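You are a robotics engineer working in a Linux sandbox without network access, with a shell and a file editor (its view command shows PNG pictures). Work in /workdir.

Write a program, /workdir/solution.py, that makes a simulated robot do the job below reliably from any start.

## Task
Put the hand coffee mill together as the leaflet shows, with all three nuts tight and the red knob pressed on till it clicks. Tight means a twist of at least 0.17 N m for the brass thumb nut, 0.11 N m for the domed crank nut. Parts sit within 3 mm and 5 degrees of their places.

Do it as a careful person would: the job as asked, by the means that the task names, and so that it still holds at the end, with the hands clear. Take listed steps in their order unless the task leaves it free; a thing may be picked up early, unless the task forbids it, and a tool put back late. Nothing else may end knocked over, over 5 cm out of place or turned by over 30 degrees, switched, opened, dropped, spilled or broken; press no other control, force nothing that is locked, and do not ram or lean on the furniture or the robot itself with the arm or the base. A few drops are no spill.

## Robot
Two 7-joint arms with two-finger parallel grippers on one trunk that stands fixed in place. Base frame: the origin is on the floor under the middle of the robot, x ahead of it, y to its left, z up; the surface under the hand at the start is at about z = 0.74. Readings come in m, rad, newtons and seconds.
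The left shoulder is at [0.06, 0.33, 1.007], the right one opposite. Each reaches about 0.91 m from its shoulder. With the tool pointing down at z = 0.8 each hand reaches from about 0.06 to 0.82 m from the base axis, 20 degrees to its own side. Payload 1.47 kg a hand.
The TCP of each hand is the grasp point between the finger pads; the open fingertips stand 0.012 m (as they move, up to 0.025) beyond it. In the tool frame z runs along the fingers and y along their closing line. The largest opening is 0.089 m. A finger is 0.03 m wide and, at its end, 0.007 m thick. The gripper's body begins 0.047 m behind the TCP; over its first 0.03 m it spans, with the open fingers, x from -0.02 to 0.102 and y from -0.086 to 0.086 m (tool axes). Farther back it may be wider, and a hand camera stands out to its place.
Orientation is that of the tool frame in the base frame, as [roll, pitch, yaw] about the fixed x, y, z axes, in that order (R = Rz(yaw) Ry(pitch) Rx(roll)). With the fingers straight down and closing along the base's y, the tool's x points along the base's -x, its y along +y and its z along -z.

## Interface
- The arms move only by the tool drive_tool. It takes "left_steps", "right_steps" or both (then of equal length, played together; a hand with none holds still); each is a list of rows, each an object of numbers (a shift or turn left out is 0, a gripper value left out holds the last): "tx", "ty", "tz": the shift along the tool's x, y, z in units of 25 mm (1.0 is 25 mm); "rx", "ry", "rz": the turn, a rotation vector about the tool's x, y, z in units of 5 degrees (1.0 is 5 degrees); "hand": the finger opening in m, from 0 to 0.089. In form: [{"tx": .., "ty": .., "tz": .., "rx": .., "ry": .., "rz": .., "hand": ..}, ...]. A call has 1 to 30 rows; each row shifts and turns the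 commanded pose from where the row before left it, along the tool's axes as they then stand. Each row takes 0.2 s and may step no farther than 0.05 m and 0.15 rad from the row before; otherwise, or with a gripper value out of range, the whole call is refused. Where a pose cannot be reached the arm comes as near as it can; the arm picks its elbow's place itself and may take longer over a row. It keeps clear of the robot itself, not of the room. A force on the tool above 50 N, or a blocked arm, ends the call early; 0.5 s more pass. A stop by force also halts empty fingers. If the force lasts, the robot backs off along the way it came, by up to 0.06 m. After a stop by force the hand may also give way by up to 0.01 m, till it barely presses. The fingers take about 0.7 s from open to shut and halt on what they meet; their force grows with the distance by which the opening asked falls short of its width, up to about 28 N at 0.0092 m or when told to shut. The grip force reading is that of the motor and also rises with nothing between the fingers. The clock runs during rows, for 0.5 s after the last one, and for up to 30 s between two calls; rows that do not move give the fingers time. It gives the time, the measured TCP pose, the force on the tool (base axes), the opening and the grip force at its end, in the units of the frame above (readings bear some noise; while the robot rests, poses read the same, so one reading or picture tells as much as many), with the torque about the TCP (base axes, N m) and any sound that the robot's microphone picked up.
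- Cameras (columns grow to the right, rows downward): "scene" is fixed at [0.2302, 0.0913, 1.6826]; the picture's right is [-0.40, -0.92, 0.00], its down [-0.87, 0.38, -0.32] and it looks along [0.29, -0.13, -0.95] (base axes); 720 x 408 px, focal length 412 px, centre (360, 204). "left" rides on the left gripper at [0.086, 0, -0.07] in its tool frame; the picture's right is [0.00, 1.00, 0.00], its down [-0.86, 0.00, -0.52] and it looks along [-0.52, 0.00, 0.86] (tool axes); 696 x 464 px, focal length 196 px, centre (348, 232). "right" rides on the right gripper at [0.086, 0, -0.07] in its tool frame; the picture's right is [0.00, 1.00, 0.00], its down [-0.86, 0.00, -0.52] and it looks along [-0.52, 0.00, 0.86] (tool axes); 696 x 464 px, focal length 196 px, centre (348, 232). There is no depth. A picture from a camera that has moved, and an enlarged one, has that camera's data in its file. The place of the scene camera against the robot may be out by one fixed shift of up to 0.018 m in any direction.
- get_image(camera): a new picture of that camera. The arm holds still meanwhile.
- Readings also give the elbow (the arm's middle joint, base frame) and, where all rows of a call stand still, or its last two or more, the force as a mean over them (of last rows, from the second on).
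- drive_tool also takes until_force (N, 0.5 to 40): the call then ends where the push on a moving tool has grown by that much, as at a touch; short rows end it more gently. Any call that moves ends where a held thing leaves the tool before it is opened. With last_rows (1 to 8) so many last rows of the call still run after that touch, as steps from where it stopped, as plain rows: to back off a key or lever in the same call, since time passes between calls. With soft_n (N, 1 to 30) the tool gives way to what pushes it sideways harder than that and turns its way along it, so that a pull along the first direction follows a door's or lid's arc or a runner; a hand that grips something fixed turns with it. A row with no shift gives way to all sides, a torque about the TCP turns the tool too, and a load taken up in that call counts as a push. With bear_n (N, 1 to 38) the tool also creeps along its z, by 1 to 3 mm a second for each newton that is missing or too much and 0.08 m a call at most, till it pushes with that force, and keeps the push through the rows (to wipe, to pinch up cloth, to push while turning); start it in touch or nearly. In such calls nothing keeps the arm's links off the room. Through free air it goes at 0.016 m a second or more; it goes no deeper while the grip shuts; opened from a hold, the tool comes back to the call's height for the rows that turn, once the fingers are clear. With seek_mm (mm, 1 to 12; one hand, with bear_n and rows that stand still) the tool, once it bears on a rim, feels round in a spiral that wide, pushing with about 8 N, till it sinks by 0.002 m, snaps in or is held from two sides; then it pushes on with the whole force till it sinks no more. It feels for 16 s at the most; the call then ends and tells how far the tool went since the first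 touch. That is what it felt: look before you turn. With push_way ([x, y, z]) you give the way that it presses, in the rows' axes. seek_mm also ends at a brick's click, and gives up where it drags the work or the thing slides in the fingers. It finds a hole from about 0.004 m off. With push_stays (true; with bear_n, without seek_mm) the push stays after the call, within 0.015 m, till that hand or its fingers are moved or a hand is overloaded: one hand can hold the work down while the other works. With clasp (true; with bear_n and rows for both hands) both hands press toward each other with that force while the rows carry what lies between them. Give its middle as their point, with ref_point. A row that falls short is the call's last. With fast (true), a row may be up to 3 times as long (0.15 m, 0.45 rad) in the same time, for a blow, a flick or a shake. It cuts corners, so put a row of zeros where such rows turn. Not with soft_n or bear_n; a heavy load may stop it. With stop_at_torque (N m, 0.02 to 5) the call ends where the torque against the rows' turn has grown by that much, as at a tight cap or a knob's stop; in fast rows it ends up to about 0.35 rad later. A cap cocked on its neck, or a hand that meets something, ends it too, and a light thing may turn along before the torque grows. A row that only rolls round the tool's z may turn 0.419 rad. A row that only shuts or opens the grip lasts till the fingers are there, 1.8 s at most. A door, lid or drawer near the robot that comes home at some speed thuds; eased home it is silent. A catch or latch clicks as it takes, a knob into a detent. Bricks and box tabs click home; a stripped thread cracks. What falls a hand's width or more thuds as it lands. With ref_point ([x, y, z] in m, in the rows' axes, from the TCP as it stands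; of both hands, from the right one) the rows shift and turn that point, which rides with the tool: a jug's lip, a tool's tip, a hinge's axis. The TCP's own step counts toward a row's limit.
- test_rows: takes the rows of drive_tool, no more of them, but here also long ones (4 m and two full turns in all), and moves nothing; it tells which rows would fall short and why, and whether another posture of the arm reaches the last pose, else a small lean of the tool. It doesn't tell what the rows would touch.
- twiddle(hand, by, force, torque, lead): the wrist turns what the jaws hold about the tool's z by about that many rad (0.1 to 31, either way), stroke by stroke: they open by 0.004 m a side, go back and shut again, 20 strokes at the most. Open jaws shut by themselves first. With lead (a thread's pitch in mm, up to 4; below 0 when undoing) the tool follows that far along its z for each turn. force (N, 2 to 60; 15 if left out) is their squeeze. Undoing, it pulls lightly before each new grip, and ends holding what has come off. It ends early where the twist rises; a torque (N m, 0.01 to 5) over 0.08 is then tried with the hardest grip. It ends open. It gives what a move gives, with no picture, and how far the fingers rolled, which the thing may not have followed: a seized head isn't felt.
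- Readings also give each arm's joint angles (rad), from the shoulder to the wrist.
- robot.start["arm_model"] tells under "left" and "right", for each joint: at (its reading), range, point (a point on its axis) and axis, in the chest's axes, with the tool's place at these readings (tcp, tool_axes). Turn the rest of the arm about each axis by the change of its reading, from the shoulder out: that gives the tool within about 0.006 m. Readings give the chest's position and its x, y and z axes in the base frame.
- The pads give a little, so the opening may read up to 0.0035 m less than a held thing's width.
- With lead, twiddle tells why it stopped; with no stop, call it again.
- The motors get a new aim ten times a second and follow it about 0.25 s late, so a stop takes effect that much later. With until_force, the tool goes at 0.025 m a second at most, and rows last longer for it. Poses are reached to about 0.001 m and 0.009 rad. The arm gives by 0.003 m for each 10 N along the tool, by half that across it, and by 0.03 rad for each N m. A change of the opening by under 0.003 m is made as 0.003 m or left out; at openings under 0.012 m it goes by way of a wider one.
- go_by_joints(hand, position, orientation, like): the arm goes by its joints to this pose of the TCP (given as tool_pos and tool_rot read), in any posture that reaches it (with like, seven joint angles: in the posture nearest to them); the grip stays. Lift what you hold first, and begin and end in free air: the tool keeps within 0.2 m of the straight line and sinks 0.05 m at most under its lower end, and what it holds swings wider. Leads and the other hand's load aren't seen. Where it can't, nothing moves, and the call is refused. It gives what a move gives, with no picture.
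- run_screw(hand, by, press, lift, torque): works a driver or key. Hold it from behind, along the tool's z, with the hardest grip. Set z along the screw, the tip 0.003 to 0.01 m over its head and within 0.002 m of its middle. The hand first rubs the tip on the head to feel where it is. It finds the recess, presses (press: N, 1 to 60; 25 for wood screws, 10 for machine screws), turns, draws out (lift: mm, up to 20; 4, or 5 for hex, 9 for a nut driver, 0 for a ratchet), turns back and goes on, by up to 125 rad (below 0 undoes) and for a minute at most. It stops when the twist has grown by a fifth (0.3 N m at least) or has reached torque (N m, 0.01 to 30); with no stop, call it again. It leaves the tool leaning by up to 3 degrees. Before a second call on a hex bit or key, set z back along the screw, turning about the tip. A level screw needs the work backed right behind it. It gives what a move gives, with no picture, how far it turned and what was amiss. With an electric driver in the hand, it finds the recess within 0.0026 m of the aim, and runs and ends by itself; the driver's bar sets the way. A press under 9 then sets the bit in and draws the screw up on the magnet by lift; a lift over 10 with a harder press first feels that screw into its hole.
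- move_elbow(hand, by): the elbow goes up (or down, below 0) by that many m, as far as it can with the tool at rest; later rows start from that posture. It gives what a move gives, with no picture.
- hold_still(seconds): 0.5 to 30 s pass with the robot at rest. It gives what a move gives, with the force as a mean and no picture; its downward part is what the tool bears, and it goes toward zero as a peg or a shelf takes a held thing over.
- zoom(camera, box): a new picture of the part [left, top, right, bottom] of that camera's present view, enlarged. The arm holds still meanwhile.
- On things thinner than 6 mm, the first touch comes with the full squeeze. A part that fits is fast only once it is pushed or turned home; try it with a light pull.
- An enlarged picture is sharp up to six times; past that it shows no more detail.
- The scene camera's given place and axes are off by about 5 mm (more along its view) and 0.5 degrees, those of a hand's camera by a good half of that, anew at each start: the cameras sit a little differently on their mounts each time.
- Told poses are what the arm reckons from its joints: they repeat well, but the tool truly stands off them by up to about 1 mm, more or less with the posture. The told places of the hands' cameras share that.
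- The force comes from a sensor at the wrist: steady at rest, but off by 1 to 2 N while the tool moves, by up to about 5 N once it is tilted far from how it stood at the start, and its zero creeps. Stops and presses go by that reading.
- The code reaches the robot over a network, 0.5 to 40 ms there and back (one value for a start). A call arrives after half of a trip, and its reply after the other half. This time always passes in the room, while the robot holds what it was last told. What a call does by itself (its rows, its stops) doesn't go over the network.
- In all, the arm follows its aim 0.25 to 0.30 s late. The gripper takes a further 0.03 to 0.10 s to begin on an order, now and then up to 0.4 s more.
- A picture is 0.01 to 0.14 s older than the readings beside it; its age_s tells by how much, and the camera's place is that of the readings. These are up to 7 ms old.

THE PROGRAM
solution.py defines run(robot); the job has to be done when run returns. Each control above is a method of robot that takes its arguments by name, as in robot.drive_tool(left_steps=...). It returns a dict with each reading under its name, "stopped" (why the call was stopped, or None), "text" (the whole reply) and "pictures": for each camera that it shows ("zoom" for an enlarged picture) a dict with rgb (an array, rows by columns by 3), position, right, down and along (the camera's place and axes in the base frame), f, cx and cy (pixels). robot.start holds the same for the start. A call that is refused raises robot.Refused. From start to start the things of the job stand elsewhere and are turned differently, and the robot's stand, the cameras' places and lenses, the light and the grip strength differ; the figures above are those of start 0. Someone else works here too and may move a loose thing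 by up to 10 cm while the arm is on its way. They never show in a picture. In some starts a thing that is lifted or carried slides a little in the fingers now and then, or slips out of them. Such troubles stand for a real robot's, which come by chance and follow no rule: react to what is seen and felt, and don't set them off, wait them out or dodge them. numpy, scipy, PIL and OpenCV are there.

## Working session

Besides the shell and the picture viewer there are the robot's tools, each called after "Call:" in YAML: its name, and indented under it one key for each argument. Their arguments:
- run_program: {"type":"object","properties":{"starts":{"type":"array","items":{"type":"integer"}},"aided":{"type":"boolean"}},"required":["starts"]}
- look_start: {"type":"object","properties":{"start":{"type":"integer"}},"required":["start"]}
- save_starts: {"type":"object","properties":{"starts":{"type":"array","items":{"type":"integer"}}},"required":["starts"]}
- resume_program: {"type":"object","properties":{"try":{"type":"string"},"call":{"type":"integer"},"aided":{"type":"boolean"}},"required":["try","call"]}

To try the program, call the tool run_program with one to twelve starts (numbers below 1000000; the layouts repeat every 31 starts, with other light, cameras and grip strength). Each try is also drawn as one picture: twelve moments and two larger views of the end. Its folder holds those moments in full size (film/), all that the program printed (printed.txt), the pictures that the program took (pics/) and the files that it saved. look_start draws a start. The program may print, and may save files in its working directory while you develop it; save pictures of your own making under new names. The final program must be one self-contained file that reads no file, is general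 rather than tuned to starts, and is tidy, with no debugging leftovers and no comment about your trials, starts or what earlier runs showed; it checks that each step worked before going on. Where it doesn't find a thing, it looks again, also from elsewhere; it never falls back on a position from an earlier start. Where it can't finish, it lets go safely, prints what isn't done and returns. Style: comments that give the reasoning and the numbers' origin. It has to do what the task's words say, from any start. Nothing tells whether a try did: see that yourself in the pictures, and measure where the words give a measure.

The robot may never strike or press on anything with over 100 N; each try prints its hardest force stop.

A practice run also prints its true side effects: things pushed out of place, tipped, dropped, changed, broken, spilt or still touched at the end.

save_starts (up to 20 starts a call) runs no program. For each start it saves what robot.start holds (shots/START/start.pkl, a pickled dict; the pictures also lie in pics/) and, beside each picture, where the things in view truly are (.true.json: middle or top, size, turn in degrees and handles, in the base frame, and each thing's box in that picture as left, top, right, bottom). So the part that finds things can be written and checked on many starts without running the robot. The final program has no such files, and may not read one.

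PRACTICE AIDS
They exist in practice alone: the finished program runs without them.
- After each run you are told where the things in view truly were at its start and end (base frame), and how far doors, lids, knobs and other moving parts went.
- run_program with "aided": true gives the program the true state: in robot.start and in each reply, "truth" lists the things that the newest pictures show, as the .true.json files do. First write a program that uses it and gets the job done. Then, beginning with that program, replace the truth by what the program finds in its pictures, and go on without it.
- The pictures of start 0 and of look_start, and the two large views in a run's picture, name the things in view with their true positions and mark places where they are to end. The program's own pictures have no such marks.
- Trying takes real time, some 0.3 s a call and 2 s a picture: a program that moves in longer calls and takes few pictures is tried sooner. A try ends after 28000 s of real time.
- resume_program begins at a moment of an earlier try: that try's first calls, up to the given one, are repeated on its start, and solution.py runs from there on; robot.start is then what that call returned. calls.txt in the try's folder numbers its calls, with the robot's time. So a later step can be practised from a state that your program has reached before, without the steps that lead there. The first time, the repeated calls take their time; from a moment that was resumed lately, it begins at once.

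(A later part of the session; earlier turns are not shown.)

```bash
cd /workdir; sed -n 28,55p dev/p2_vision.py; cat dev/p3_parts.py dev/p4_room.py
```

```text
        # In the logarithm an edge is as strong in the arm's shadow as in full light.
        self.log = cv2.GaussianBlur(np.log(self.rgb.astype(np.float32) + 12), (0, 0), 0.9)

    def project(self, points, eye=None):
        v = (eye or self.eye).inward(points)
        return self.centre + self.f * v[..., :2] / np.maximum(v[..., 2:], 1)

    def sample(self, uv, image=None):
        uv = uv.astype(np.float32)
        return cv2.remap(self.log if image is None else image, uv[..., 0], uv[..., 1],
                         cv2.INTER_LINEAR, borderMode=cv2.BORDER_REPLICATE)

    def shows(self, points):
        """Which points lie in the picture and not behind the hand."""
        uv = self.project(points)
        seen = ((uv > 4) & (uv < np.array(self.rgb.shape[1::-1]) - 5)).all(1)
        eye = self.tool.inward(self.eye.p)
        ray = self.tool.inward(points) - eye + 1e-6
        for low, high in hand_blocks(self.width + 1)[:-2]:
            a, b = (low - [1, 0, 0] - eye) / ray, (high + [1, 0, 1] - eye) / ray
            enter, leave = np.minimum(a, b).max(1), np.maximum(a, b).min(1)
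            seen &= (enter > leave) | (enter > 1) | (leave < 0)
        for screen in self.screens:
            seen &= ~screen.holds(points[:, None] + unit(self.eye.p - points)[:, None] * np.arange(1.5, 170, 3)[:, None]).any(1)
        return seen

    def normals(self, points, tangents, eye=None):
        """Pixels of edge points, and the unit normals of the edges there."""


# ---------------------------------------------------------------- the mill and its parts
# Each shape has its origin at the middle of its underside, standing as it is fitted. The mill's
# frame is on the bench under the middle of its pocket, x away from the robot.

PLATE, LID, HALF_BOX = 11.5, 85.0, 63.0      # top of the iron plate, top and half width of the box
POCKET_DEPTH, SPINDLE_FOOT = 12.0, 56.0
CRANK_SEAT, HEXAGON_TOP, SPINDLE_TIP = 159.5, 170.0, 184.0
STUDS = np.array([[-49.1, 49.1, 0], [49.1, -49.1, 0]])
STUD_TOP, EAR, EAR_SPAN = 103.0, 6.5, 69.45
CRANK_LENGTH = 80.0


def stud(at):
    return Turned([(0, LID), (3, LID), (2.8, STUD_TOP - 2), (2.05, STUD_TOP), (0, STUD_TOP)], [3], [1], at)


def square(half, z, cut=4):
    a = half - cut
    return [((s * half, -a, z), (s * half, a, z)) for s in (1, -1)] + [((-a, s * half, z), (a, s * half, z)) for s in (1, -1)]


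BOX = [Lines(*square(HALF_BOX, LID - 0.5)), Block((-63, -63, 0), (63, 63, 54)),
       Turned([(22.55, LID - 0.5), (22.55, LID - 12), (17.5, LID - 12), (17.5, 54), (60, 54), (60, LID - 0.5)], [0]),
       *map(stud, STUDS)]
RING = [Turned([(15.55, 0), (21.95, 0), (21.95, 23.4), (21.4, 24), (17.9, 24)], [0, 2, 4])]
SPINDLE = [Turned([(0, 0), (14.2, 0), (14.2, 18), (7, 42), (6.05, 42), (6.05, 103), (5.4, 103), (5.4, 114), (3.8, 114),
                   (3.8, 125), (3, 128), (0, 128)], [2, 3, 5, 10], [2, 4, 8])]
REST = [Turned([(0, 0), (30, 0), (30, 12), (22, 12), (22, 26), (15, 26), (15, 12), (0, 12)], [2, 4, 5])]
HOPPER = [Turned([(23, 0), (29.85, 0), (29.85, 49.5), (26.35, 50)], [2, 3], [1]),
          Turned([(8.42, 40), (12.45, 40), (12.45, 49.7), (8.42, 49.7)], [2, 3]),
          Lines(*[((s * 32, t * 10.1, EAR), (s * 68, t * 10.1, EAR)) for s in (1, -1) for t in (1, -1)]),
          *[Turned([(4, 0), (10.1, 0), (10.1, EAR), (4, EAR)], [3], at=(s * EAR_SPAN, 0, 0)) for s in (1, -1)]]
THUMB_NUT = [Turned([(3.3, 0), (7.8, 0), (7.8, 8.3), (12.2, 8.3), (12.1, 18.3), (11.5, 18.9), (3.3, 18.9)], [3, 4, 6], [3])]
BORE = [Turned([(0, 18), (3.3, 18), (3.3, 18.9), (0, 18.9)], [2])]       # the mouth of the thumb nut's thread
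BUSH = [Turned([(6.35, 0), (8, 0), (8, 8.5), (12, 8.5), (12, 22), (11, 23), (6.35, 23)], [3, 4, 6], [3])]
COVER = [Turned([(12.6, 1.5), (13.5, 0), (29.85, 0), (29.85, 10), (29, 11), (13.5, 11), (12.6, 10)], [0, 3, 6], [2])]
COLLAR = [Turned([(6.25, 0), (15.55, 0), (15.55, 9.7), (7.3, 10), (6.25, 9.2)], [0, 1, 2, 3])]
DOMED_NUT = [Turned([(4.3, 0), (8.9, 0), (8.9, 4.9), (11.8, 4.9), (12.25, 17.5), (7.3, 22.7), (0, 22.7), (0, 14), (4.3, 14)],
                    [3, 4, 5], [3])]
KNOB = [Turned([(3, 0), (9, 0), (9, 17), (14, 22), (14, 33), (9, 38), (0, 38), (0, 16), (3, 16)],
               [1, 3, 4, 5], [1, 2, 3, 4])]
# The crank's origin is under its hexagonal hole; its x runs toward the knob's pin.
HEXAGON = [6.45 * heading(k * np.pi / 3) + 10 * UP for k in range(7)]
CRANK_HUB = [Turned([(5.6, 0), (12.45, 0), (12.45, 10), (5.6, 10)], [1, 2]), Lines(*zip(HEXAGON, HEXAGON[1:]))]
CRANK_ARM = [Turned([(0, 0), (9.55, 0), (9.55, 10), (3, 10), (3, 26), (2, 27), (0, 27)], [1, 2, 5], [3], (CRANK_LENGTH, 0, 0)),
             Block((9, -6, 3), (CRANK_LENGTH, 6, 10.3)),
             Lines(*[((13, s * 6, 10), (CRANK_LENGTH - 9, s * 6, 10)) for s in (1, -1)])]
# The drawer's origin is where tray and front meet; its x runs the way that it slides in.
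TRAY = 88.0
DRAWER = [Block((-8, -32.4, 0), (0, 32.4, 38)), Block((0, -28, 0), (TRAY, 28, 5)),
          *[Block((x, -28, 0), (x + 4, 28, 33)) for x in (0, TRAY - 4)],
          *[Block((0, y, 0), (TRAY, y + 4, 33)) for y in (-28, 24)],
          Lines(*[((4, s * y, z), (TRAY - 3, s * y, z)) for s in (1, -1) for y, z in ((28, 32.8), (24, 32.8), (24, 5), (28, 0))],
                *[((x, -24, z), (x, 24, z)) for x, z in ((TRAY, 32.8), (TRAY - 4, 32.8), (TRAY - 4, 5), (TRAY, 0))],
                *[((x, -31, z), (x, 31, z)) for x, z in ((0, 38), (-8, 38), (-8, 0))],
                *[((-8, s * 32.4, z), (0, s * 32.4, z)) for s in (1, -1) for z in (0, 38)])]


# ---------------------------------------------------------------- room for the hands

class Solid:
    """Room to keep out of: a box between two corners, or the upright cylinder that fills it."""

    def __init__(self, low, high, rounded=False, frame=Pose([0, 0, 0])):
        self.half, self.pose = np.subtract(high, low) / 2, frame @ Pose(np.add(high, low) / 2)
        self.rounded = rounded

    def at(self, frame):
        return Solid(-self.half, self.half, self.rounded, frame @ self.pose)

    def distance(self, points):
        d = np.abs(self.pose.inward(points))
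        if self.rounded:
            d = np.stack([np.hypot(d[..., 0], d[..., 1]), d[..., 2]], -1) - self.half[1:]
        else:
            d = d - self.half
        return np.linalg.norm(d.clip(0), axis=-1) + d.max(-1).clip(None, 0)

    def holds(self, points):
        return self.distance(points) < 1

    def skin(self, spacing=10):
        """Points all over the surface."""
        ticks = [np.linspace(-h, h, int(2 * h / spacing) + 2) for h in self.half]
        points = np.stack(np.meshgrid(*ticks), -1).reshape(-1, 3)
        points = points[(np.abs(points) > self.half - 1e-6).any(1)]
        if self.rounded:
            points[:, :2] = unit(points[:, :2]) * np.abs(points[:, :2]).max(1, keepdims=True)
        return self.pose.outward(points)


def post(radius, top, x=0.0, y=0.0):
    return Solid((x - radius, y - radius, 0), (x + radius, y + radius, top), rounded=True)


# The fittings of the workplace, in the mill's frame.
LEAFLETS = Pose([122, 0, 0], spin([0, deg(31), 0]))       # they lean back from a line behind the mill
FITTINGS = [*[Solid((0, a, 0), (170, b, 310), frame=LEAFLETS) for a, b in ((-800, -319), (-191, 226), (312, 760))],
            post(76, 24, -135, -360),                                                   # tower stand
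            *[post(8, 235, x, y) for x, y in ((-77, -360), (-163, -311), (-163, -410))],    # and its rods
            post(36, 14, 17, -367), *[post(24, 14, x, y) for x, y in ((66, -367), (-7, -326), (-7, -408))],
            Solid((-400, -800, 0), (110, -450, 180)),                                   # its loose parts
            *[post(23, 13, x, 284) for x in (-171, -95, -19)], post(28, 10, 65, 279),   # valve handwheels, seal
            Solid((-230, 330, 0), (110, 760, 65))]                                      # valve manifold
MILL_HULL = [Solid((-94, -76, 0), (74, 76, PLATE)), Solid((-63, -63, 0), (63, 63, LID)),
             *[post(3, STUD_TOP, x, y) for x, y, _ in STUDS]]


def hand_solids(width):
    """The hand with its camera, in the tool frame."""
    return [Solid(*block) for block in hand_blocks(width)] + [Solid((31, -25, -100), (103, 25, -47))]


def hand_points(width):
    """Points on the hand, and the margin that each needs: least at the tips, which are known best."""
    points = np.vstack([solid.skin() for solid in hand_solids(width)])
    return points, np.interp(points[:, 2], [-90, -47, 5], [8, 3, 0])


LINK = 52.0                        # radius of balls that enclose the arm's links


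def link_points(arm, q):
    """Middles of such balls from the shoulder to the hand, for rows of joint angles.

    The forearm runs along the fifth joint's axis and widens to the wrist; the link after it is bent square.
    """
    p, R, joints, axes = arm.forward(q)
    wrist, back, across = joints[:, 5], arm.sign * axes[:, 4], 38 * axes[:, 5]
    root, fork, bend = wrist + 280 * back, wrist + 150 * back, p - 257 * R[:, :, 2]
    links = [(joints[:, 1], joints[:, 2]), (joints[:, 3], root), (root, fork), (fork, wrist + across),
             (fork, wrist - across), (wrist, bend), (bend, p - 175 * R[:, :, 2])]
    return np.concatenate([np.linspace(a, b, 5, axis=1) for a, b in links], 1)


def clearance(arm, q, width, solids, load=None):
    """How far the arm, its hand and its load (points in the tool frame) stay from the solids.

    The bench counts only where it is touched, since the fingertips work just above it.
    """
    p, R, _, _ = arm.forward(q)
    points, margins = hand_points(width)
    if load is not None:
        points, margins = np.vstack([points, load]), np.r_[margins, np.zeros(len(load))]
    hand, links = points @ R.transpose(0, 2, 1) + p[:, None], link_points(arm, q)
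    low = np.minimum((hand[..., 2] - margins).min(1), links[..., 2].min(1) - LINK) - BENCH
    room = np.where(low < -0.5, low, 40.0)
    for solid in solids:
        room = np.minimum(room, solid.distance(links).min(1) - LINK)
        near = solid.distance(p - 50 * R[:, :, 2]) < 170
        if near.any():
            room[near] = np.minimum(room[near], (solid.distance(hand[near]) - margins).min(1))
    return room


def rate(arm, poses, width, solids, way, least=1.0):
    """The cost (infinite where it cannot be done) and the joint angles of working at each tool pose.

    The tool comes in a straight line from the pose shifted by `way`, and needs `least` room all along.
    """
    q, merit = arm.postures(poses)
    q_out, merit_out = arm.solve([pose + way for pose in poses], q, rounds=16)
    merit = np.minimum(merit, merit_out)
    room = np.where(merit > 0.03, 40.0, -np.inf)
    for share in (0, 0.15, 0.4, 1):
        left = room > least
        if left.any():
            room[left] = np.minimum(room[left], clearance(arm, (q + share * (q_out - q))[left], width, solids))
    # Little room and a posture near a singular one both count against a pose.
    cost = 12 / room.clip(1, 25) - 3 * room.clip(-9, 0) + 0.1 / merit.clip(0.03, 0.09) + 0.15 * np.abs(q[:, 4]) + 0.1 * np.abs(q[:, 6])
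    return np.where(room > least, cost, np.inf), q_out


# ---------------------------------------------------------------- kinds of parts and how they are held

class Grasp:
    """A way to hold a part, in the part's frame.

    The fingers close to `width` on the upright line through `spot`, which runs `bite` = (across, back)
    from the pad's tip. The tips reach down to the height `floor`, or from below up to `roof`.
    `bearings` are the directions that the tool may have (degrees).
    """

    def __init__(self, width, floor, roof, spot=(0, 0), bite=(-5, 5), bearings=(0,)):
        self.width, self.floor, self.roof, self.bite, self.bearings = width, floor, roof, bite, deg(bearings)
        self.opening, self.pivot = width + 10, np.array([*spot, floor + 6])

    def hold(self, bearing, lean, from_below=False):
        """The tool's pose in the part's frame."""
        R, tip = attitude(bearing, lean), tip_reach(self.width)
        corners = [(R @ [x, 0, tip + 1])[2] for x in (-15.5, 15.5)]
        across = np.copysign(self.bite[0], self.bite[0] * np.sin(2 * lean))
        p = self.pivot - R @ [across, 0, tip - self.bite[1]]
        p[2] = self.roof - max(corners) if from_below else self.floor - min(corners)
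        return Pose(p, R)


class Kind:
    """A kind of part: its shape, its colour, the room that it takes, and its grasps, of which the first fits it.

    `folds` is the number of turned positions that look and serve alike. It may come to rest
    tipped about its y by one of `tilts`, or about its x by one of `rolls` (degrees).
    """

    def __init__(self, name, shape, tint, hull, *grasps, folds=48, tilts=(0, 25, 90, 155, 179.9), rolls=()):
        self.name, self.shape, self.tint, self.hull, self.grasps, self.folds = name, shape, tint, hull, grasps, folds
        self.skin = np.vstack([solid.skin() for solid in hull])
        low, high = self.skin.min(0), self.skin.max(0)
        self.middle, self.top = (low + high) / 2, high[2]
        self.radius = np.linalg.norm(self.skin - self.middle, axis=1).max()
        points = np.random.default_rng(0).uniform(low, high, (5000, 3))
        self.flesh = points[np.any([piece.holds(points) for piece in shape], 0)][:200]     # where its colour shows
        self.stances = [self.resting(spin(deg(turn))) for turn in [(0, -tilt, 0) for tilt in tilts] + [(roll, 0, 0) for roll in rolls]]

    def resting(self, R):
        """The pose with these axes that touches the bench, with the middle above the origin."""
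        return Pose([*-(R @ self.middle)[:2], BENCH - (self.skin @ R[2]).min()], R)

    def alike(self, pose):
        """The poses that look the same. A lying part has only one that keeps the closing line level."""
        folds = self.folds if abs(pose.R[2, 2]) > 0.85 else 1
        return [pose @ Pose([0, 0, 0], yawed(2 * np.pi * k / folds)) for k in range(folds)]


# Tints are taken against the mill's wooden lid, which cancels the light's and the camera's cast.
WOOD, BRASS, RED, BLUE = (0, 0, 0), (-0.07, 0.6, 0), (0.72, -0.3, -0.1), (-0.7, -0.83, 0.1)
WHITE, STEEL, IRON, PALE_WOOD = (-0.32, -0.32, 0.9), (-0.31, -0.25, 0.35), (-0.31, -0.35, -0.3), (-0.12, -0.05, 0.5)

# Floors: 1.5 clears the bench; ring and bush sink into their seats by 12 and 8.5; the spindle is
# held by its shaft, and the hopper above the studs that come up through its ears.
drawer = Kind("drawer", DRAWER, WOOD,
              [Solid((0, -28, 0), (TRAY, 28, 33)), Solid((-8, -33, 0), (0, 33, 38)), Solid((-24, -8, 11), (-8, 8, 28))],
              Grasp(65, 6, 28, (-4, 0), (0, 12), (0, 180)), Grasp(56, 10, 23, (52, 0), (0, 12), (0, 180)),
              folds=1, tilts=(0, 8, 90, 179.9), rolls=(90, -90))
ring = Kind("ring burr", RING, STEEL, [post(22, 24)], Grasp(44, 13.5, 18))
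spindle = Kind("spindle", SPINDLE, STEEL, [post(14, 42), post(6, 128)],
               Grasp(12, 58, 100, bite=(3, 8)), Grasp(28.4, 1.5, 20), tilts=(0, 95))
hopper = Kind("hopper", HOPPER, BLUE, [post(30, 50), Solid((-81, -10, 0), (81, 10, EAR))],
              Grasp(59.6, 27, 26, bite=(0, 6), bearings=range(0, 180, 15)), folds=2, tilts=(0, 179.9), rolls=(90,))
thumb_nut = Kind("thumb nut", THUMB_NUT, BRASS, [post(12.1, 19)], Grasp(24.2, 4, 17.5))
bush = Kind("bush", BUSH, WHITE, [post(12, 23)], Grasp(24, 10, 21.5))
cover = Kind("cover", COVER, WOOD, [post(30, 11)], Grasp(60, 1.5, 9.5), tilts=(0, 25, 55, 90))
collar = Kind("collar", COLLAR, BRASS, [post(16, 10)], Grasp(31.6, 1.5, 8.5), tilts=(0, 25, 55, 90))
crank = Kind("crank", CRANK_HUB + CRANK_ARM, IRON,
             [post(12.4, 10), Solid((0, -6, 0), (CRANK_LENGTH, 6, 10)), post(9.6, 10, CRANK_LENGTH), post(3, 27, CRANK_LENGTH)],
             Grasp(24.8, 1.5, 9.5, bearings=(-30, -15, 0, 15, 30, 150, 165, 180, 195, 210)),
             Grasp(12, 1.5, 14, (42, 0), (0, 5), (0, 180)), Grasp(19.1, 1.5, 14, (CRANK_LENGTH, 0), bearings=(0, 180)),
             folds=1, tilts=(0, -168), rolls=(90, -90))
domed_nut = Kind("domed nut", DOMED_NUT, BRASS, [post(12.1, 23)], Grasp(24.2, 3, 21.5))
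knob = Kind("knob", KNOB, RED, [post(14, 38)], Grasp(28, 12, 36.5, bite=(0, 8)), tilts=(90, 0, 179.9))     # it is laid out on its side
rest = Kind("spindle's rest", REST, PALE_WOOD, [post(30, 12), post(22, 26)])


class Part:
    """A thing on the bench. If it is `lost`, its pose only tells where to begin looking for it."""

    def __init__(self, kind, pose, lost=False):
        self.kind, self.pose, self.lost = kind, pose, lost
        self.seat = None           # its pose in the mill's frame, once it is fitted

    @property
    def middle(self):
        return self.pose.outward(self.kind.middle)

    @property
    def lying(self):
        return self.pose.tilt > 0.55

    def holds(self, grasp, lean):
        """Tool poses in the part's frame for taking it as it stands or lies."""
        bearings, holds = grasp.bearings, []
        if not self.lying:
            return [grasp.hold(bearing, lean) for bearing in bearings]
        if self.pose.tilt < 2.6:           # on its side: the closing line must be level, and the fingers point down
            x, y, _ = -np.sign(lean) * self.pose.R[2]
            bearings = [np.arctan2(y, x)] if self.kind.folds > 1 else [b for b in bearings if heading(b) @ unit([x, y, 0]) > 0.96]
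        ground = max(BENCH, self.pose.outward(self.kind.skin)[:, 2].min())
        for bearing in bearings:
            tool = self.pose @ grasp.hold(bearing, lean, from_below=self.pose.tilt > 2.6)
            low = tool.outward([[x, 0, tip_reach(grasp.width) + 1] for x in (-15.5, 15.5)])[:, 2].min()
            holds.append(self.pose.inverse() @ (tool + max(ground + 1.5 - low, 0) * UP))
        hand = hand_points(grasp.opening)[0]
        return [hold for hold in holds if min(solid.distance(hold.outward(hand)).min() for solid in self.kind.hull) > 1]

    def solids(self):
        return [] if self.lost else [solid.at(self.pose) for solid in self.kind.hull]
```

```bash
cd /workdir; cat dev/p5_find.py
```

```text
# ---------------------------------------------------------------- finding things on the bench

SURE = 0.3                         # share of a shape's edges that must show; bare bench gives half of that


class Chart:
    """A picture taken from above, laid flat at any height, in which shapes are sought by their edges."""

    def __init__(self, view, around=None):
        self.view, self.fields = view, {}
        h, w = view.rgb.shape[:2]
        rays = np.c_[(np.array([[0, 0], [w, 0], [0, h], [w, h]]) - view.centre) / view.f, np.ones(4)] @ view.eye.R.T
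        corners = view.eye.p + rays * (BENCH - view.eye.p[2]) / np.minimum(rays[:, 2:], -0.5)
        if around is not None:
            corners = around + [[-150], [150]]
        self.low, self.high = corners.min(0)[:2], corners.max(0)[:2]

    def field(self, z, pitch):
        """The edge field of the level plane at height z: columns along x, rows along y."""
        if (z, pitch) not in self.fields:
            view = self.view
            lens = np.array([[view.f, 0, view.centre[0]], [0, view.f, view.centre[1]], [0, 0, 1]])
            warp = lens @ view.eye.R.T @ np.array([[pitch, 0, 0], [0, pitch, 0], [*self.low, z] - view.eye.p]).T
            flat = cv2.warpPerspective(view.log, warp, ((self.high - self.low) / pitch).astype(int),
                                       flags=cv2.INTER_LINEAR | cv2.WARP_INVERSE_MAP, borderMode=cv2.BORDER_REPLICATE)
            self.fields[z, pitch] = edge_field(flat, 0.7, 0.05)
        return self.fields[z, pitch]

    def matches(self, kind, stance, turns):
        """Scores and poses, best first, where the kind's edges match; `stance` is turned by up to `turns`."""
        points, tangents = visible_edges(kind.shape, stance.inward(stance.outward(kind.middle) + 400 * UP))
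        points, tangents = stance.outward(points), tangents @ stance.R.T
        keep = np.flatnonzero(np.abs(tangents[:, 2]) < 0.7)
        keep = keep[::len(keep) // 80 + 1]
        points, slopes = points[keep], np.arctan2(tangents[keep, 1], tangents[keep, 0])
        pitch = 2.0 if kind.radius > 45 else 1.1
        radius = np.hypot(*points[:, :2].T).max() / pitch
        rim = int(radius) + 2
        w, h = ((self.high - self.low) / pitch).astype(int) - 2 * rim
        best, best_yaw = np.zeros((2, h, w), np.float32)
        for yaw in np.arange(-turns, turns + 1e-6, 1.6 / radius):       # the outermost edge moves by 1.6 cells a step
            cells = np.round((points @ yawed(yaw).T)[:, :2] / pitch).astype(int) + rim
            score = np.zeros_like(best)
            for (i, j), z, angle in zip(cells, points[:, 2], 2 * (slopes + yaw) + np.pi):
                for channel, weight in zip(self.field(3 * round(z / 3), pitch), (np.cos(angle), np.sin(angle))):
                    cv2.scaleAdd(channel[j:j + h, i:i + w], weight / len(points), score, score)
            best_yaw[score > best] = yaw
            best = np.maximum(best, score)
        peaks = np.argwhere((best == cv2.dilate(best, np.ones((7, 7)))) & (best > 0.2))
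        for j, i in sorted(peaks, key=lambda peak: -best[tuple(peak)]):
            yield best[j, i], Pose([*(self.low + (np.array([i, j]) + rim) * pitch), 0], yawed(best_yaw[j, i])) @ stance

    def sightings(self, kind, stance, free):
        """Score (0 to 1), kind and pose for the likeliest places of a kind, among those that `free` allows.

        A place counts by its edge match, by its colour, and by how much of the shape fits there.
        """
        turns = np.pi / kind.folds if kind.folds <= 2 else np.pi * (abs(stance.R[2, 2]) < 0.7)
        found = []
        for match, pose in self.matches(kind, stance, turns):
            middle = pose.outward(kind.middle)
            colour = likeness(self.view, kind, pose) if free(middle) else 0
            if colour > 0.3:
                tries = [pose, pose.turned(np.pi * UP, middle)] if turns > 3 else [pose]     # the ends may be swapped
                pose, support = max((fit([self.view], kind.shape, pose, [3, 3, 0, 0, 0, 0.1 * (turns > 0)], first=2.5,
                                         pivot=kind.middle) for pose in tries), key=lambda result: result[1])
                found.append((colour * np.sqrt(match * support), kind, pose))
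            if len(found) == 5 or found and match < 0.7 * found[0][0]:
                break
        return found


def likeness(view, kind, pose):
    """How well the colour at this pose suits the kind, from 0 to 1. Shadows make brightness a weak sign."""
    points = pose.outward(kind.flesh)
    seen = view.shows(points)
    if seen.mean() < 0.6:
        return 0.0
    return np.exp(-np.square((view.tint(points[seen]) - view.wood - kind.tint) / [0.25, 0.3, 1.1]).sum())


def assign(sightings, kinds):
    """The poses of the wanted kinds (None where one is not seen), such that no place is used twice."""
    places, table = [], []
    for score, kind, pose in sorted(sightings, key=lambda sighting: -sighting[0]):
        middle = pose.outward(kind.middle)[:2]
        k = next((k for k, place in enumerate(places) if np.linalg.norm(place - middle) < 15), len(places))
        if k == len(places):
            places.append(middle)
            table.append({})
        table[k][kind] = max(table[k].get(kind, (0, None)), (score, pose), key=lambda entry: entry[0])
    scores = np.array([[row.get(kind, (0,))[0] for row in table] for kind in kinds]).reshape(len(kinds), -1)
    poses = [None] * len(kinds)
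    for i, k in zip(*linear_sum_assignment(-scores)):
        if scores[i, k] > 0.28:
            poses[i] = table[k][kinds[i]][1]
        log("found", kinds[i].name, table[k].get(kinds[i], (0, Pose([0, 0, 0])))[1].p, np.sort(scores[i])[::-1][:3], scores[i, k])  # DEV
    return poses


def identify(views, kind, point, guess):
    """The pose of a fallen part near `point`, from a picture from above and others from the sides, and its support.

    Each stance is laid on the first picture, slid along that line of sight to suit the others, and fitted
    to all. The pose wins that has the most agreeing edges beyond those that agree by chance.
    """
    top, tries = views[0], []
    if np.linalg.norm(guess.outward(kind.middle) - point) < 12:
        tries.append((fit(views, kind.shape, guess, [1, 1, 3, 0.03, 0.03, 0.1], pivot=kind.middle, first=2.5)[0], 0.04))
    for stance in kind.stances:
        yaws = np.arange(0, 2 * np.pi / (kind.folds if abs(stance.R[2, 2]) > 0.999 else 1), max(3 / kind.radius, 0.06))
        height = stance.outward(kind.middle)[2]
        on_bench, starts = point[2] < height + 18, []
        poses = [Pose([*point[:2], height if on_bench else point[2]], yawed(yaw) @ stance.R) @ Pose(-kind.middle) for yaw in yaws]
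        for _, pose in slide_search(top, kind.shape, poses, np.eye(3)[:2], 16)[:-1]:
            if len(starts) < 3 and all(np.trace(pose.R @ other.R.T) < 2.7 for other in starts):      # 30 degrees apart
                starts.append(pose)
        for pose in starts:
            if on_bench:           # lying flat on the bench is likelier than leaning on something
                tries.append((fit(views, kind.shape, pose, [3, 3, 0, 0, 0, 0.15], pivot=kind.middle, first=2.5)[0], 0.04))
            shifts = np.arange(-30, 30, 0.5)[:, None] * unit(top.eye.p - pose.outward(kind.middle))
            sides = [(view, *edges_in(view, kind.shape, pose)) for view in views[1:]]
            pose += shifts[np.argmax(sum(len(p) * matcher(view, pose, 1.5)(p, t, shifts) for view, p, t in sides if len(p)))]
            for first in (0.9, 0.55):
                pose, _ = fit(views, kind.shape, pose, [3, 3, 3, 0.2, 0.2, 0.2], pivot=kind.middle, first=first * kind.radius ** 0.5)
            tries.append((pose, 0))
    results = []
    for pose, bonus in tries:      # the cameras disagree a little, so each picture gets its own small shift
        counts = np.array([len(edges_in(view, kind.shape, pose)[0]) for view in views])
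        supports = np.array([fit([view], kind.shape, pose, [0.5, 0.5, 0.5, 0, 0, 0], first=0.8)[1] for view in views])
        results.append(((supports - SURE + bonus) @ counts, pose, supports @ counts / max(counts.sum(), 200)))
    log("identify", *["%.0f:%.0f/%.2f" % (np.degrees(p.tilt), w, s) for w, p, s in sorted(results, key=lambda r: -r[0])[:4]])  # DEV
    _, pose, support = max(results, key=lambda result: result[0])
    if pose.tilt < 0.05:
        pose = Pose(pose.outward(kind.middle), yawed(pose.yaw)) @ Pose(-kind.middle)
    height = pose.outward(kind.skin)[:, 2].min() - BENCH
    return pose - height * (height < 4) * UP, support
```

```bash
cd /workdir; cat dev/p6_hands.py
```

```text
# ---------------------------------------------------------------- moving about and handling parts

HOVER = 60.0                       # the hand looks at a part from this far above its grip
LEANS = deg([30, 42, 18, 52, 6, 60])       # at 30 degrees the camera looks straight down
# Against a lying part's own axis. With the first ones the hand is about level once the part stands.
LEANS_LYING = deg([80, 90, 70, 100, 110, -60, 130, -90, 60, 45, -45, -30, 150, 165, 180, -150, -135, -120])


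def grip_frame(tool, pose):
    """Axes of a held part: square to the closing line, along that, and along the part's own upright."""
    ahead = unit(np.cross(tool.R[:, 1], pose.R[:, 2]))
    return np.array([ahead, tool.R[:, 1], np.cross(ahead, tool.R[:, 1])]).T


class Hands:
    """Both arms and what is known of the bench. One arm works while the other is parked or helps."""

    def __init__(self, robot):
        self.robot = robot
        self.arms = [Arm(robot, side, robot.start) for side in ("left", "right")]
        self.mill = self.room = None       # the mill's frame now, and as it was first seen
        self.parts, self.busy, self.helper = [], None, None

    def other(self, arm):
        return self.arms[arm is self.arms[0]]

    def solids(self, arm, *but):
        """All that is in this arm's way, the other arm included."""
        other = self.other(arm)
        if other is self.helper:
            solids = [solid.at(other.tool) for solid in hand_solids(other.width)]
            solids += [Solid(p - LINK, p + LINK, rounded=True) for p in link_points(other, other.q[None])[0, 10::2]]
        else:
            solids = [Solid((-100, -150, 980), (440, 150, 1680), frame=Pose([0, 410 * other.sign, 0]))]
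        return solids + self.things(*but)

    def things(self, *but):
        """All that stands on the bench."""
        if self.mill is None:
            return []
        solids = [solid.at(self.room) for solid in FITTINGS] + [solid.at(self.mill) for solid in MILL_HULL]
        return solids + [solid for part in self.parts if part not in but for solid in part.solids()]

    def park(self, arm):
        self.busy = arm
        self.travel(arm, Pose([310, 400 * arm.sign, 1070], attitude(0, deg(15))))
        self.busy = None

    def travel(self, arm, goal, near=None):
        """Swings the arm to the goal, by way of higher poses where the direct way is not free."""
        if self.busy not in (None, arm):
            self.park(self.busy)
        self.busy = arm
        q, merit = arm.solve([goal], [near]) if near is not None else (None, [0])
        if merit[0] == 0:
            q, merit = arm.postures([goal])
        if merit[0] == 0:
            raise Trouble(f"the {arm.side} arm cannot reach {goal.p.round()}")
        solids = self.solids(arm, arm.load) + [Solid((0, -900, 0), (1200, 900, BENCH))]
        load = arm.held.outward(arm.load.kind.skin) if arm.load else None

        def retreats(pose, q):
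            back = UP + 0.3 * unit((arm.points[0] - pose.p) * [1, 1, 0])
            poses = [pose + rise * back for rise in (50, 110, 180, 260)]
            angles, merits = arm.solve(poses, [q] * len(poses))
            return [(pose, q)] + [(a, b) for a, b, merit in zip(poses, angles, merits) if merit > 0]

        def free(a, b, margin):
            room = clearance(arm, np.linspace(a, b, int(np.abs(a - b).max() / 0.04) + 2), arm.width, solids, load)
            return room.min() > min(margin, room[0] - 1, room[-1] - 1)

        out, home = retreats(arm.tool, arm.q), retreats(goal, q[0])
        middle = Pose([450, 150 * arm.sign, 1060], attitude(0, deg(30)))
        pairs = sorted(np.ndindex(len(out), len(home)), key=sum)
        for margin, detour in product((15, 3), ([], [(middle, arm.postures([middle])[0][0])])):
            for i, j in pairs:
                way = [out[i]] * (i > 0) + detour + [home[j]] * (j > 0) + [home[0]]
                postures = [arm.q] + [angles for _, angles in way]
                if all(free(a, b, margin) for a, b in zip(postures, postures[1:])):
                    for pose, angles in way:
                        arm.swing(pose, angles)
                    return
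        raise Trouble(f"the {arm.side} arm has no free way to {goal.p.round()}")

    def best(self, poses, width, way, *but, arms=None, extra=0, least=1.0):
        """The arm, pose and joint angles that suit best among the poses; the arm at work is preferred."""
        options = []
        for arm in arms or self.arms:
            cost, q = rate(arm, poses, width, self.solids(arm, *but), way, least)
            k = (cost + extra).argmin()
            options.append((cost[k] + 3 * (arm is not self.busy), arm, poses[k], q[k]))
        cost, *choice = min(options, key=lambda option: option[0])
        if np.isinf(cost):
            raise Trouble(f"no hand has room at {poses[0].p.round()}")
        return choice

    def plan(self, part, goals, way, grasps, *but):
        """The best way to take the part to one of the goals: arm, grasp, hold, the part's pose, joint angles.

        None if no hold serves both for picking it up and for putting it there.
        """
        starts, best, least = part.kind.alike(part.pose), None, np.inf
        for rank, lean in enumerate(LEANS_LYING if part.lying else LEANS):
            for grasp, arm in product(grasps, self.arms):
                holds = [hold for hold in part.holds(grasp, lean)          # the camera has to stay above the fingertips
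                         if min(((pose @ hold).R @ CAMERA.p)[2] for pose in (part.pose, goals[0])) > 15]
                if not holds:
                    continue
                solids = self.solids(arm, part, *but)
                up, q = rate(arm, [pose @ hold for hold in holds for pose in starts], grasp.opening, solids, HOVER * UP)
                up, q = up.reshape(len(holds), -1), q.reshape(len(holds), -1, 7)
                for i in np.flatnonzero(np.isfinite(up).any(1)):
                    down = rate(arm, [goal @ holds[i] for goal in goals], grasp.opening, solids, way)[0]
                    cost = up[i].min() + down.min() + 0.7 * rank
                    if cost < least:
                        best, least = (arm, grasp, holds[i], starts[up[i].argmin()], q[i, up[i].argmin()]), cost
            if least < 7 + 3 * rank:
                break
        log("plan", part.kind.name, round(least, 1), best and (best[0].side, best[1].width, round(np.degrees(np.arccos(-best[2].R[2, 2]))), round(np.degrees((best[3] @ best[2]).yaw))))  # DEV
        return best

    def examine(self, arm, part, pose, reaches, swap):
        """A close look at where the part should be: the picture, the pose that fits best, and its support."""
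        kind, middle = part.kind, pose.outward(part.kind.middle)
        view, long = arm.look(middle, kind.radius + 15), kind.folds == 1 or abs(pose.R[2, 2]) < 0.98
        widths = [9, 9, 0, 0, 0, 0.2 * (long or kind.folds == 2)]
        fits = [fit([view], kind.shape, start, widths, search=reach, pivot=kind.middle)
                for start in [pose, pose.turned(np.pi * UP, middle)][:1 + (long and swap)] for reach in reaches]
        # A farther place, or swapped ends, are believed only if they explain the picture clearly better.
        found, support = max(fits, key=lambda result: result[1] + 0.07 * (result is fits[0]))
        log("look", kind.name, found.p, found.p - pose.p, round(np.degrees(spin_of(found.R @ pose.R.T)[2]), 1), "sup %.2f colour %.2f" % (support, likeness(view, kind, found)), np.array([s for _, s in fits])); show("look", view, (kind.shape, found))  # DEV
        return view, found, support

    def pick(self, part, arm, grasp, hold, planned, q):
        """Looks at the part from close by, takes it and lifts it."""
        kind = part.kind
        self.travel(arm, planned @ hold + HOVER * UP, q)
        arm.grip(grasp.opening)
        view, pose, support = self.examine(arm, part, planned, (5, 11, 25), swap=True)
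        part.lost = support < SURE + 0.05 or likeness(view, kind, pose) < 0.1
        if part.lost:
            raise Trouble(f"the {kind.name} is not where it was")
        if kind is thumb_nut and not part.lying and slide_search(view, BORE, [pose], np.eye(3)[:2], 1.5)[0][0] < 0.45:
            twin = next(other for other in self.parts if other.kind is domed_nut)
            part.pose, part.lost, twin.pose, twin.lost = twin.pose, twin.lost, pose, False      # from afar the two look alike
            raise Trouble("this is the domed nut, not a thumb nut")
        part.pose = pose
        if np.abs(pose.outward(kind.skin) - planned.outward(kind.skin)).max() > 12:      # the hold has to be planned anew
            raise Trouble(f"the {kind.name} has moved")
        part.lost = True                   # until the fingers have it
        arm.move(pose @ hold + (HOVER - 10) * UP)
        arm.move(pose @ hold, step=5, until_force=6)
        if arm.tool.p[2] > (pose @ hold).p[2] + 2:
            raise Trouble(f"the fingers met something above the {kind.name}")
        _, again, support = self.examine(arm, part, pose, (4, 10), swap=False)
        if support < 0.7 * SURE or np.linalg.norm(again.p - pose.p) > 5:      # the fingers hide some of it now
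            raise Trouble(f"the {kind.name} is not between the fingers")
        self.close_on(part, arm, grasp)
        on_spindle = np.linalg.norm((pose.p - self.mill.p)[:2]) < 15
        arm.move(arm.aim + max(HOVER, on_spindle * (BENCH + SPINDLE_TIP + 10 - pose.p[2])) * UP, step=12)
        self.gauge(arm)
        return arm

    def close_on(self, part, arm, grasp):
        arm.grip(0)
        if not -4.5 < arm.width - grasp.width < 2.5:
            arm.grip(grasp.opening)
            raise Trouble(f"the fingers did not close on the {part.kind.name}")
        part.lost, arm.load, arm.grasp, arm.held = False, part, grasp, arm.tool.inverse() @ part.pose
        arm.held.p[1] -= arm.held.outward(grasp.pivot)[1]          # the fingers centre it

    def gauge(self, arm):
        """Measures how the load sits in the fingers; between the pads it may have slid, tipped or rolled."""
        kind, guess, pivot = arm.load.kind, arm.tool @ arm.held, arm.grasp.pivot
        view, frame = arm.look(guess.outward(kind.middle), kind.radius + 12), grip_frame(arm.tool, guess)
        rolls = (0, -0.04, 0.04, -0.08, 0.08)[:5 if kind.folds <= 2 else 1]
        tipped = [guess.turned(frame @ [0, tip, roll], guess.outward(pivot)) for tip in (0, -0.08, 0.08, -0.17, 0.17) for roll in rolls]
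        slid = [pose for _, pose in slide_search(view, kind.shape, tipped, frame.T[[0, 2]], 8)[:3]]
        # Only a long part shows a slight tip; a short one that has not slid is taken to hang as it stood.
        tips = [0.035 if kind in (drawer, spindle) else 0] + [0.035] * len(slid)
        fits = [fit([view], kind.shape, pose, [2, 0.4, 1.2, 0, tip, 0.04 * (kind.folds <= 2)], frame=frame, pivot=pivot)
                for pose, tip in zip([guess] + slid, tips)]
        # A slide is believed only if it explains the picture clearly better.
        pose, support = max(fits, key=lambda result: result[1] + 0.1 * (result is fits[0]))
        log("gauge", kind.name, (pose.p - guess.p) @ frame, spin_of(pose.R @ guess.R.T) @ frame * 1000, "sup", np.array([s for _, s in fits]), "SLID" * (pose is not fits[0][0])); show("held", view, (kind.shape, pose))  # DEV
        if support < SURE:
            raise Trouble(f"the {kind.name} sits badly in the fingers")
        arm.held = arm.tool.inverse() @ pose

    def choose(self, arm, goals, way):
        """The goal that suits best for the load as it is held, and the joint angles before it.

        The hold was planned with room to spare; by now it may take up a little of the hand's margins.
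        """
        tools = [goal @ arm.held.inverse() for goal in goals]
        _, tool, q = self.best(tools, arm.grasp.opening, way, arm.load, arms=[arm], least=-2)
        return tool @ arm.held, q

    def insert(self, arm, goal, way, slack):
        """Feels the load along `way` backward into the goal, till it is within `slack` of it.

        Where it catches on a rim, it is lifted off and tried a little to each side; the hopper is also
        twisted, so that its ears find the studs. Pushes stay light, since the mill slides at about 5 N.
        """
        tool, out, across = goal @ arm.held.inverse(), unit(way), np.linalg.svd(way[None])[2][1:]
        tries = [(r * heading(a)[:2] @ across, 0) for r, n in ((0, 2), (0.9, 6), (1.9, 8)) for a in np.arange(n) * 2 * np.pi / n]
        tries[2:2] = [(0, twist) for twist in (0.02, -0.02, 0.04, -0.04) if arm.load.kind is hopper]
        least, k = np.inf, 0
        while k < len(tries):
            beside, height = tool.turned(tries[k][1] * out, goal.p) + tries[k][0], (arm.aim.p - tool.p) @ out
            if k:
                arm.drive([arm.aim + 5 * out, beside + (height + 5) * out, beside + (height + 2.5) * out])
                height += 2.5
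            # The joints stop up to 1 mm short of their aim, and keep that lag while they go on the same way.
            lag = ((arm.aim @ arm.held).p - (arm.tool @ arm.held).p) @ across.T @ across
            arm.follow([beside + lag + h * out for h in np.arange(height - 0.5, -6, -2)], until_force=5 if k else 3)
            short = (arm.tool.p - tool.p) @ out
            log("insert", arm.load.kind.name, k, *tries[k], "short %.1f" % short, arm.force - arm.idle_force, "lag", lag, "off", ((arm.tool @ arm.held).p - goal.p) @ across.T @ across)  # DEV
            if short < slack:
                return
            if short < least - 1.5:        # it has got further: feel on round this place
                tool, least, k = beside, short, 0
            k += 1
        arm.move(tool + way, step=4, until_force=8)
        raise Trouble(f"the {arm.load.kind.name} does not go in")

    def release(self, arm, away):
        part, arm.load = arm.load, None
        part.pose = arm.tool @ arm.held
        arm.grip(arm.grasp.opening)
        arm.move(arm.aim + away, step=15)

    def counter_holds(self, kind, grasp, hold):
        """Holds from above, the roomiest first, by which a second hand can take a part that has this hold on it."""
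        first, giver = kind.grasps[0], [solid.at(hold) for solid in hand_solids(grasp.opening)]
        bearings = first.bearings[:, None] + np.arange(0, 2 * np.pi, 2 * np.pi / min(kind.folds, 12))
        holds = [first.hold(bearing, lean) for lean in LEANS[:2] for bearing in bearings.ravel()]
        hand = hand_points(first.opening)[0]
        hand = np.vstack([hand, hand - 25 * UP])           # on its way in as well
        room = np.array([min(solid.distance(other.outward(hand)).min() for solid in giver) for other in holds])
        return [holds[k] for k in np.argsort(-room, kind="stable")[:8] if room[k] > 5]

    def hand_over(self, giver):
        """Passes the load to the other hand, which takes it from its upper side, and gives that arm."""
        part, taker, grasp = giver.load, self.other(giver), giver.load.kind.grasps[0]
        holds = self.counter_holds(part.kind, giver.grasp, giver.held.inverse())
        # They meet high above the bench, each coming from its own side.
        turns = [attitude(-giver.sign * bearing, lean) @ yawed(roll) for bearing, lean, roll in
                 product(deg([45, 75, 105]), deg([40, 60, 80]), deg([0, -45, 45, -90, 90, -135, 135, 180]))]
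        tools = [Pose([440, 0, 1000] - R @ giver.held.outward(part.kind.middle), R) for R in turns]
        cost, q = rate(giver, tools, giver.width, self.solids(giver, part), 0 * UP)
        for k in np.flatnonzero(np.isfinite(cost)):
            takes = [tools[k] @ giver.held @ hold for hold in holds]
            takes = [take for take in takes if take.R[1, 2] * giver.sign > 0.4 and take.R[2, 2] < 0.2]
            cost[k] += rate(taker, takes, grasp.opening, self.things(part), 0 * UP)[0].min() if takes else np.inf
        if np.isinf(cost.min()):
            raise Trouble(f"the hands cannot pass the {part.kind.name}")
        self.travel(giver, tools[cost.argmin()], q[cost.argmin()])
        self.gauge(giver)
        part.pose, self.helper, self.busy = giver.tool @ giver.held, giver, None
        takes = [part.pose @ hold for hold in self.counter_holds(part.kind, giver.grasp, giver.held.inverse()) or holds]
        _, start, q = self.best([take - HOVER * take.R[:, 2] for take in takes], grasp.opening, 0 * UP, part, arms=[taker])
        log("hand over", giver.side, cost.min(), giver.tool.R[:, 2], start.R[:, 2], giver.q, q)  # DEV
        self.travel(taker, start, q)
        try:
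            taker.grip(grasp.opening)
            taker.move(start + HOVER * start.R[:, 2], step=4, until_force=4)
            self.close_on(part, taker, grasp)
        finally:
            if not taker.load:
                taker.move(start, step=10)
        self.release(giver, -HOVER * giver.aim.R[:, 2])
        self.helper, self.busy = taker, None
        self.park(giver)
        self.helper, self.busy = None, taker
        self.gauge(taker)
        return taker

    def stroke(self, part, seat):
        """The arm, hold, tool bearings (in turning order) and first joint angles for turning a nut."""
        grasp, bearings, best, most = part.kind.grasps[0], deg(np.arange(160, -161, -8)), None, -np.inf
        for arm in [self.other(self.helper)] if self.helper else self.arms:
            for lean in deg([30, 20, 40, 50, 60]):
                hold = grasp.hold(0, lean)
                cost, q = rate(arm, [Pose(seat, yawed(b)) @ hold for b in bearings], grasp.opening,
                               self.solids(arm, part), 25 * UP)
                for first in range(len(bearings) - 3):
                    last = first
                    # A stroke ends where the posture would jump, and at 15 rows.
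                    while last + 1 < len(bearings) and last < first + 15 and np.abs(q[last + 1] - q[last]).max() < 0.4:
                        last += 1
                        worst = cost[first:last + 1].max()
                        worth = np.sqrt(last - first) * 3 - worst + (arm is self.busy) - abs(lean - deg(30)) * 3
                        if last - first >= 3 and worth > most:
                            best, most = (arm, hold, bearings[first:last + 1], q[first]), worth
        if best is None:
            raise Trouble(f"no arm has room to turn the {part.kind.name}")
        log("stroke", best[0].side, np.degrees(np.arccos(-best[1].R[2, 2])).round(), np.degrees(best[2][[0, -1]]), round(most, 1))  # DEV
        return best
```

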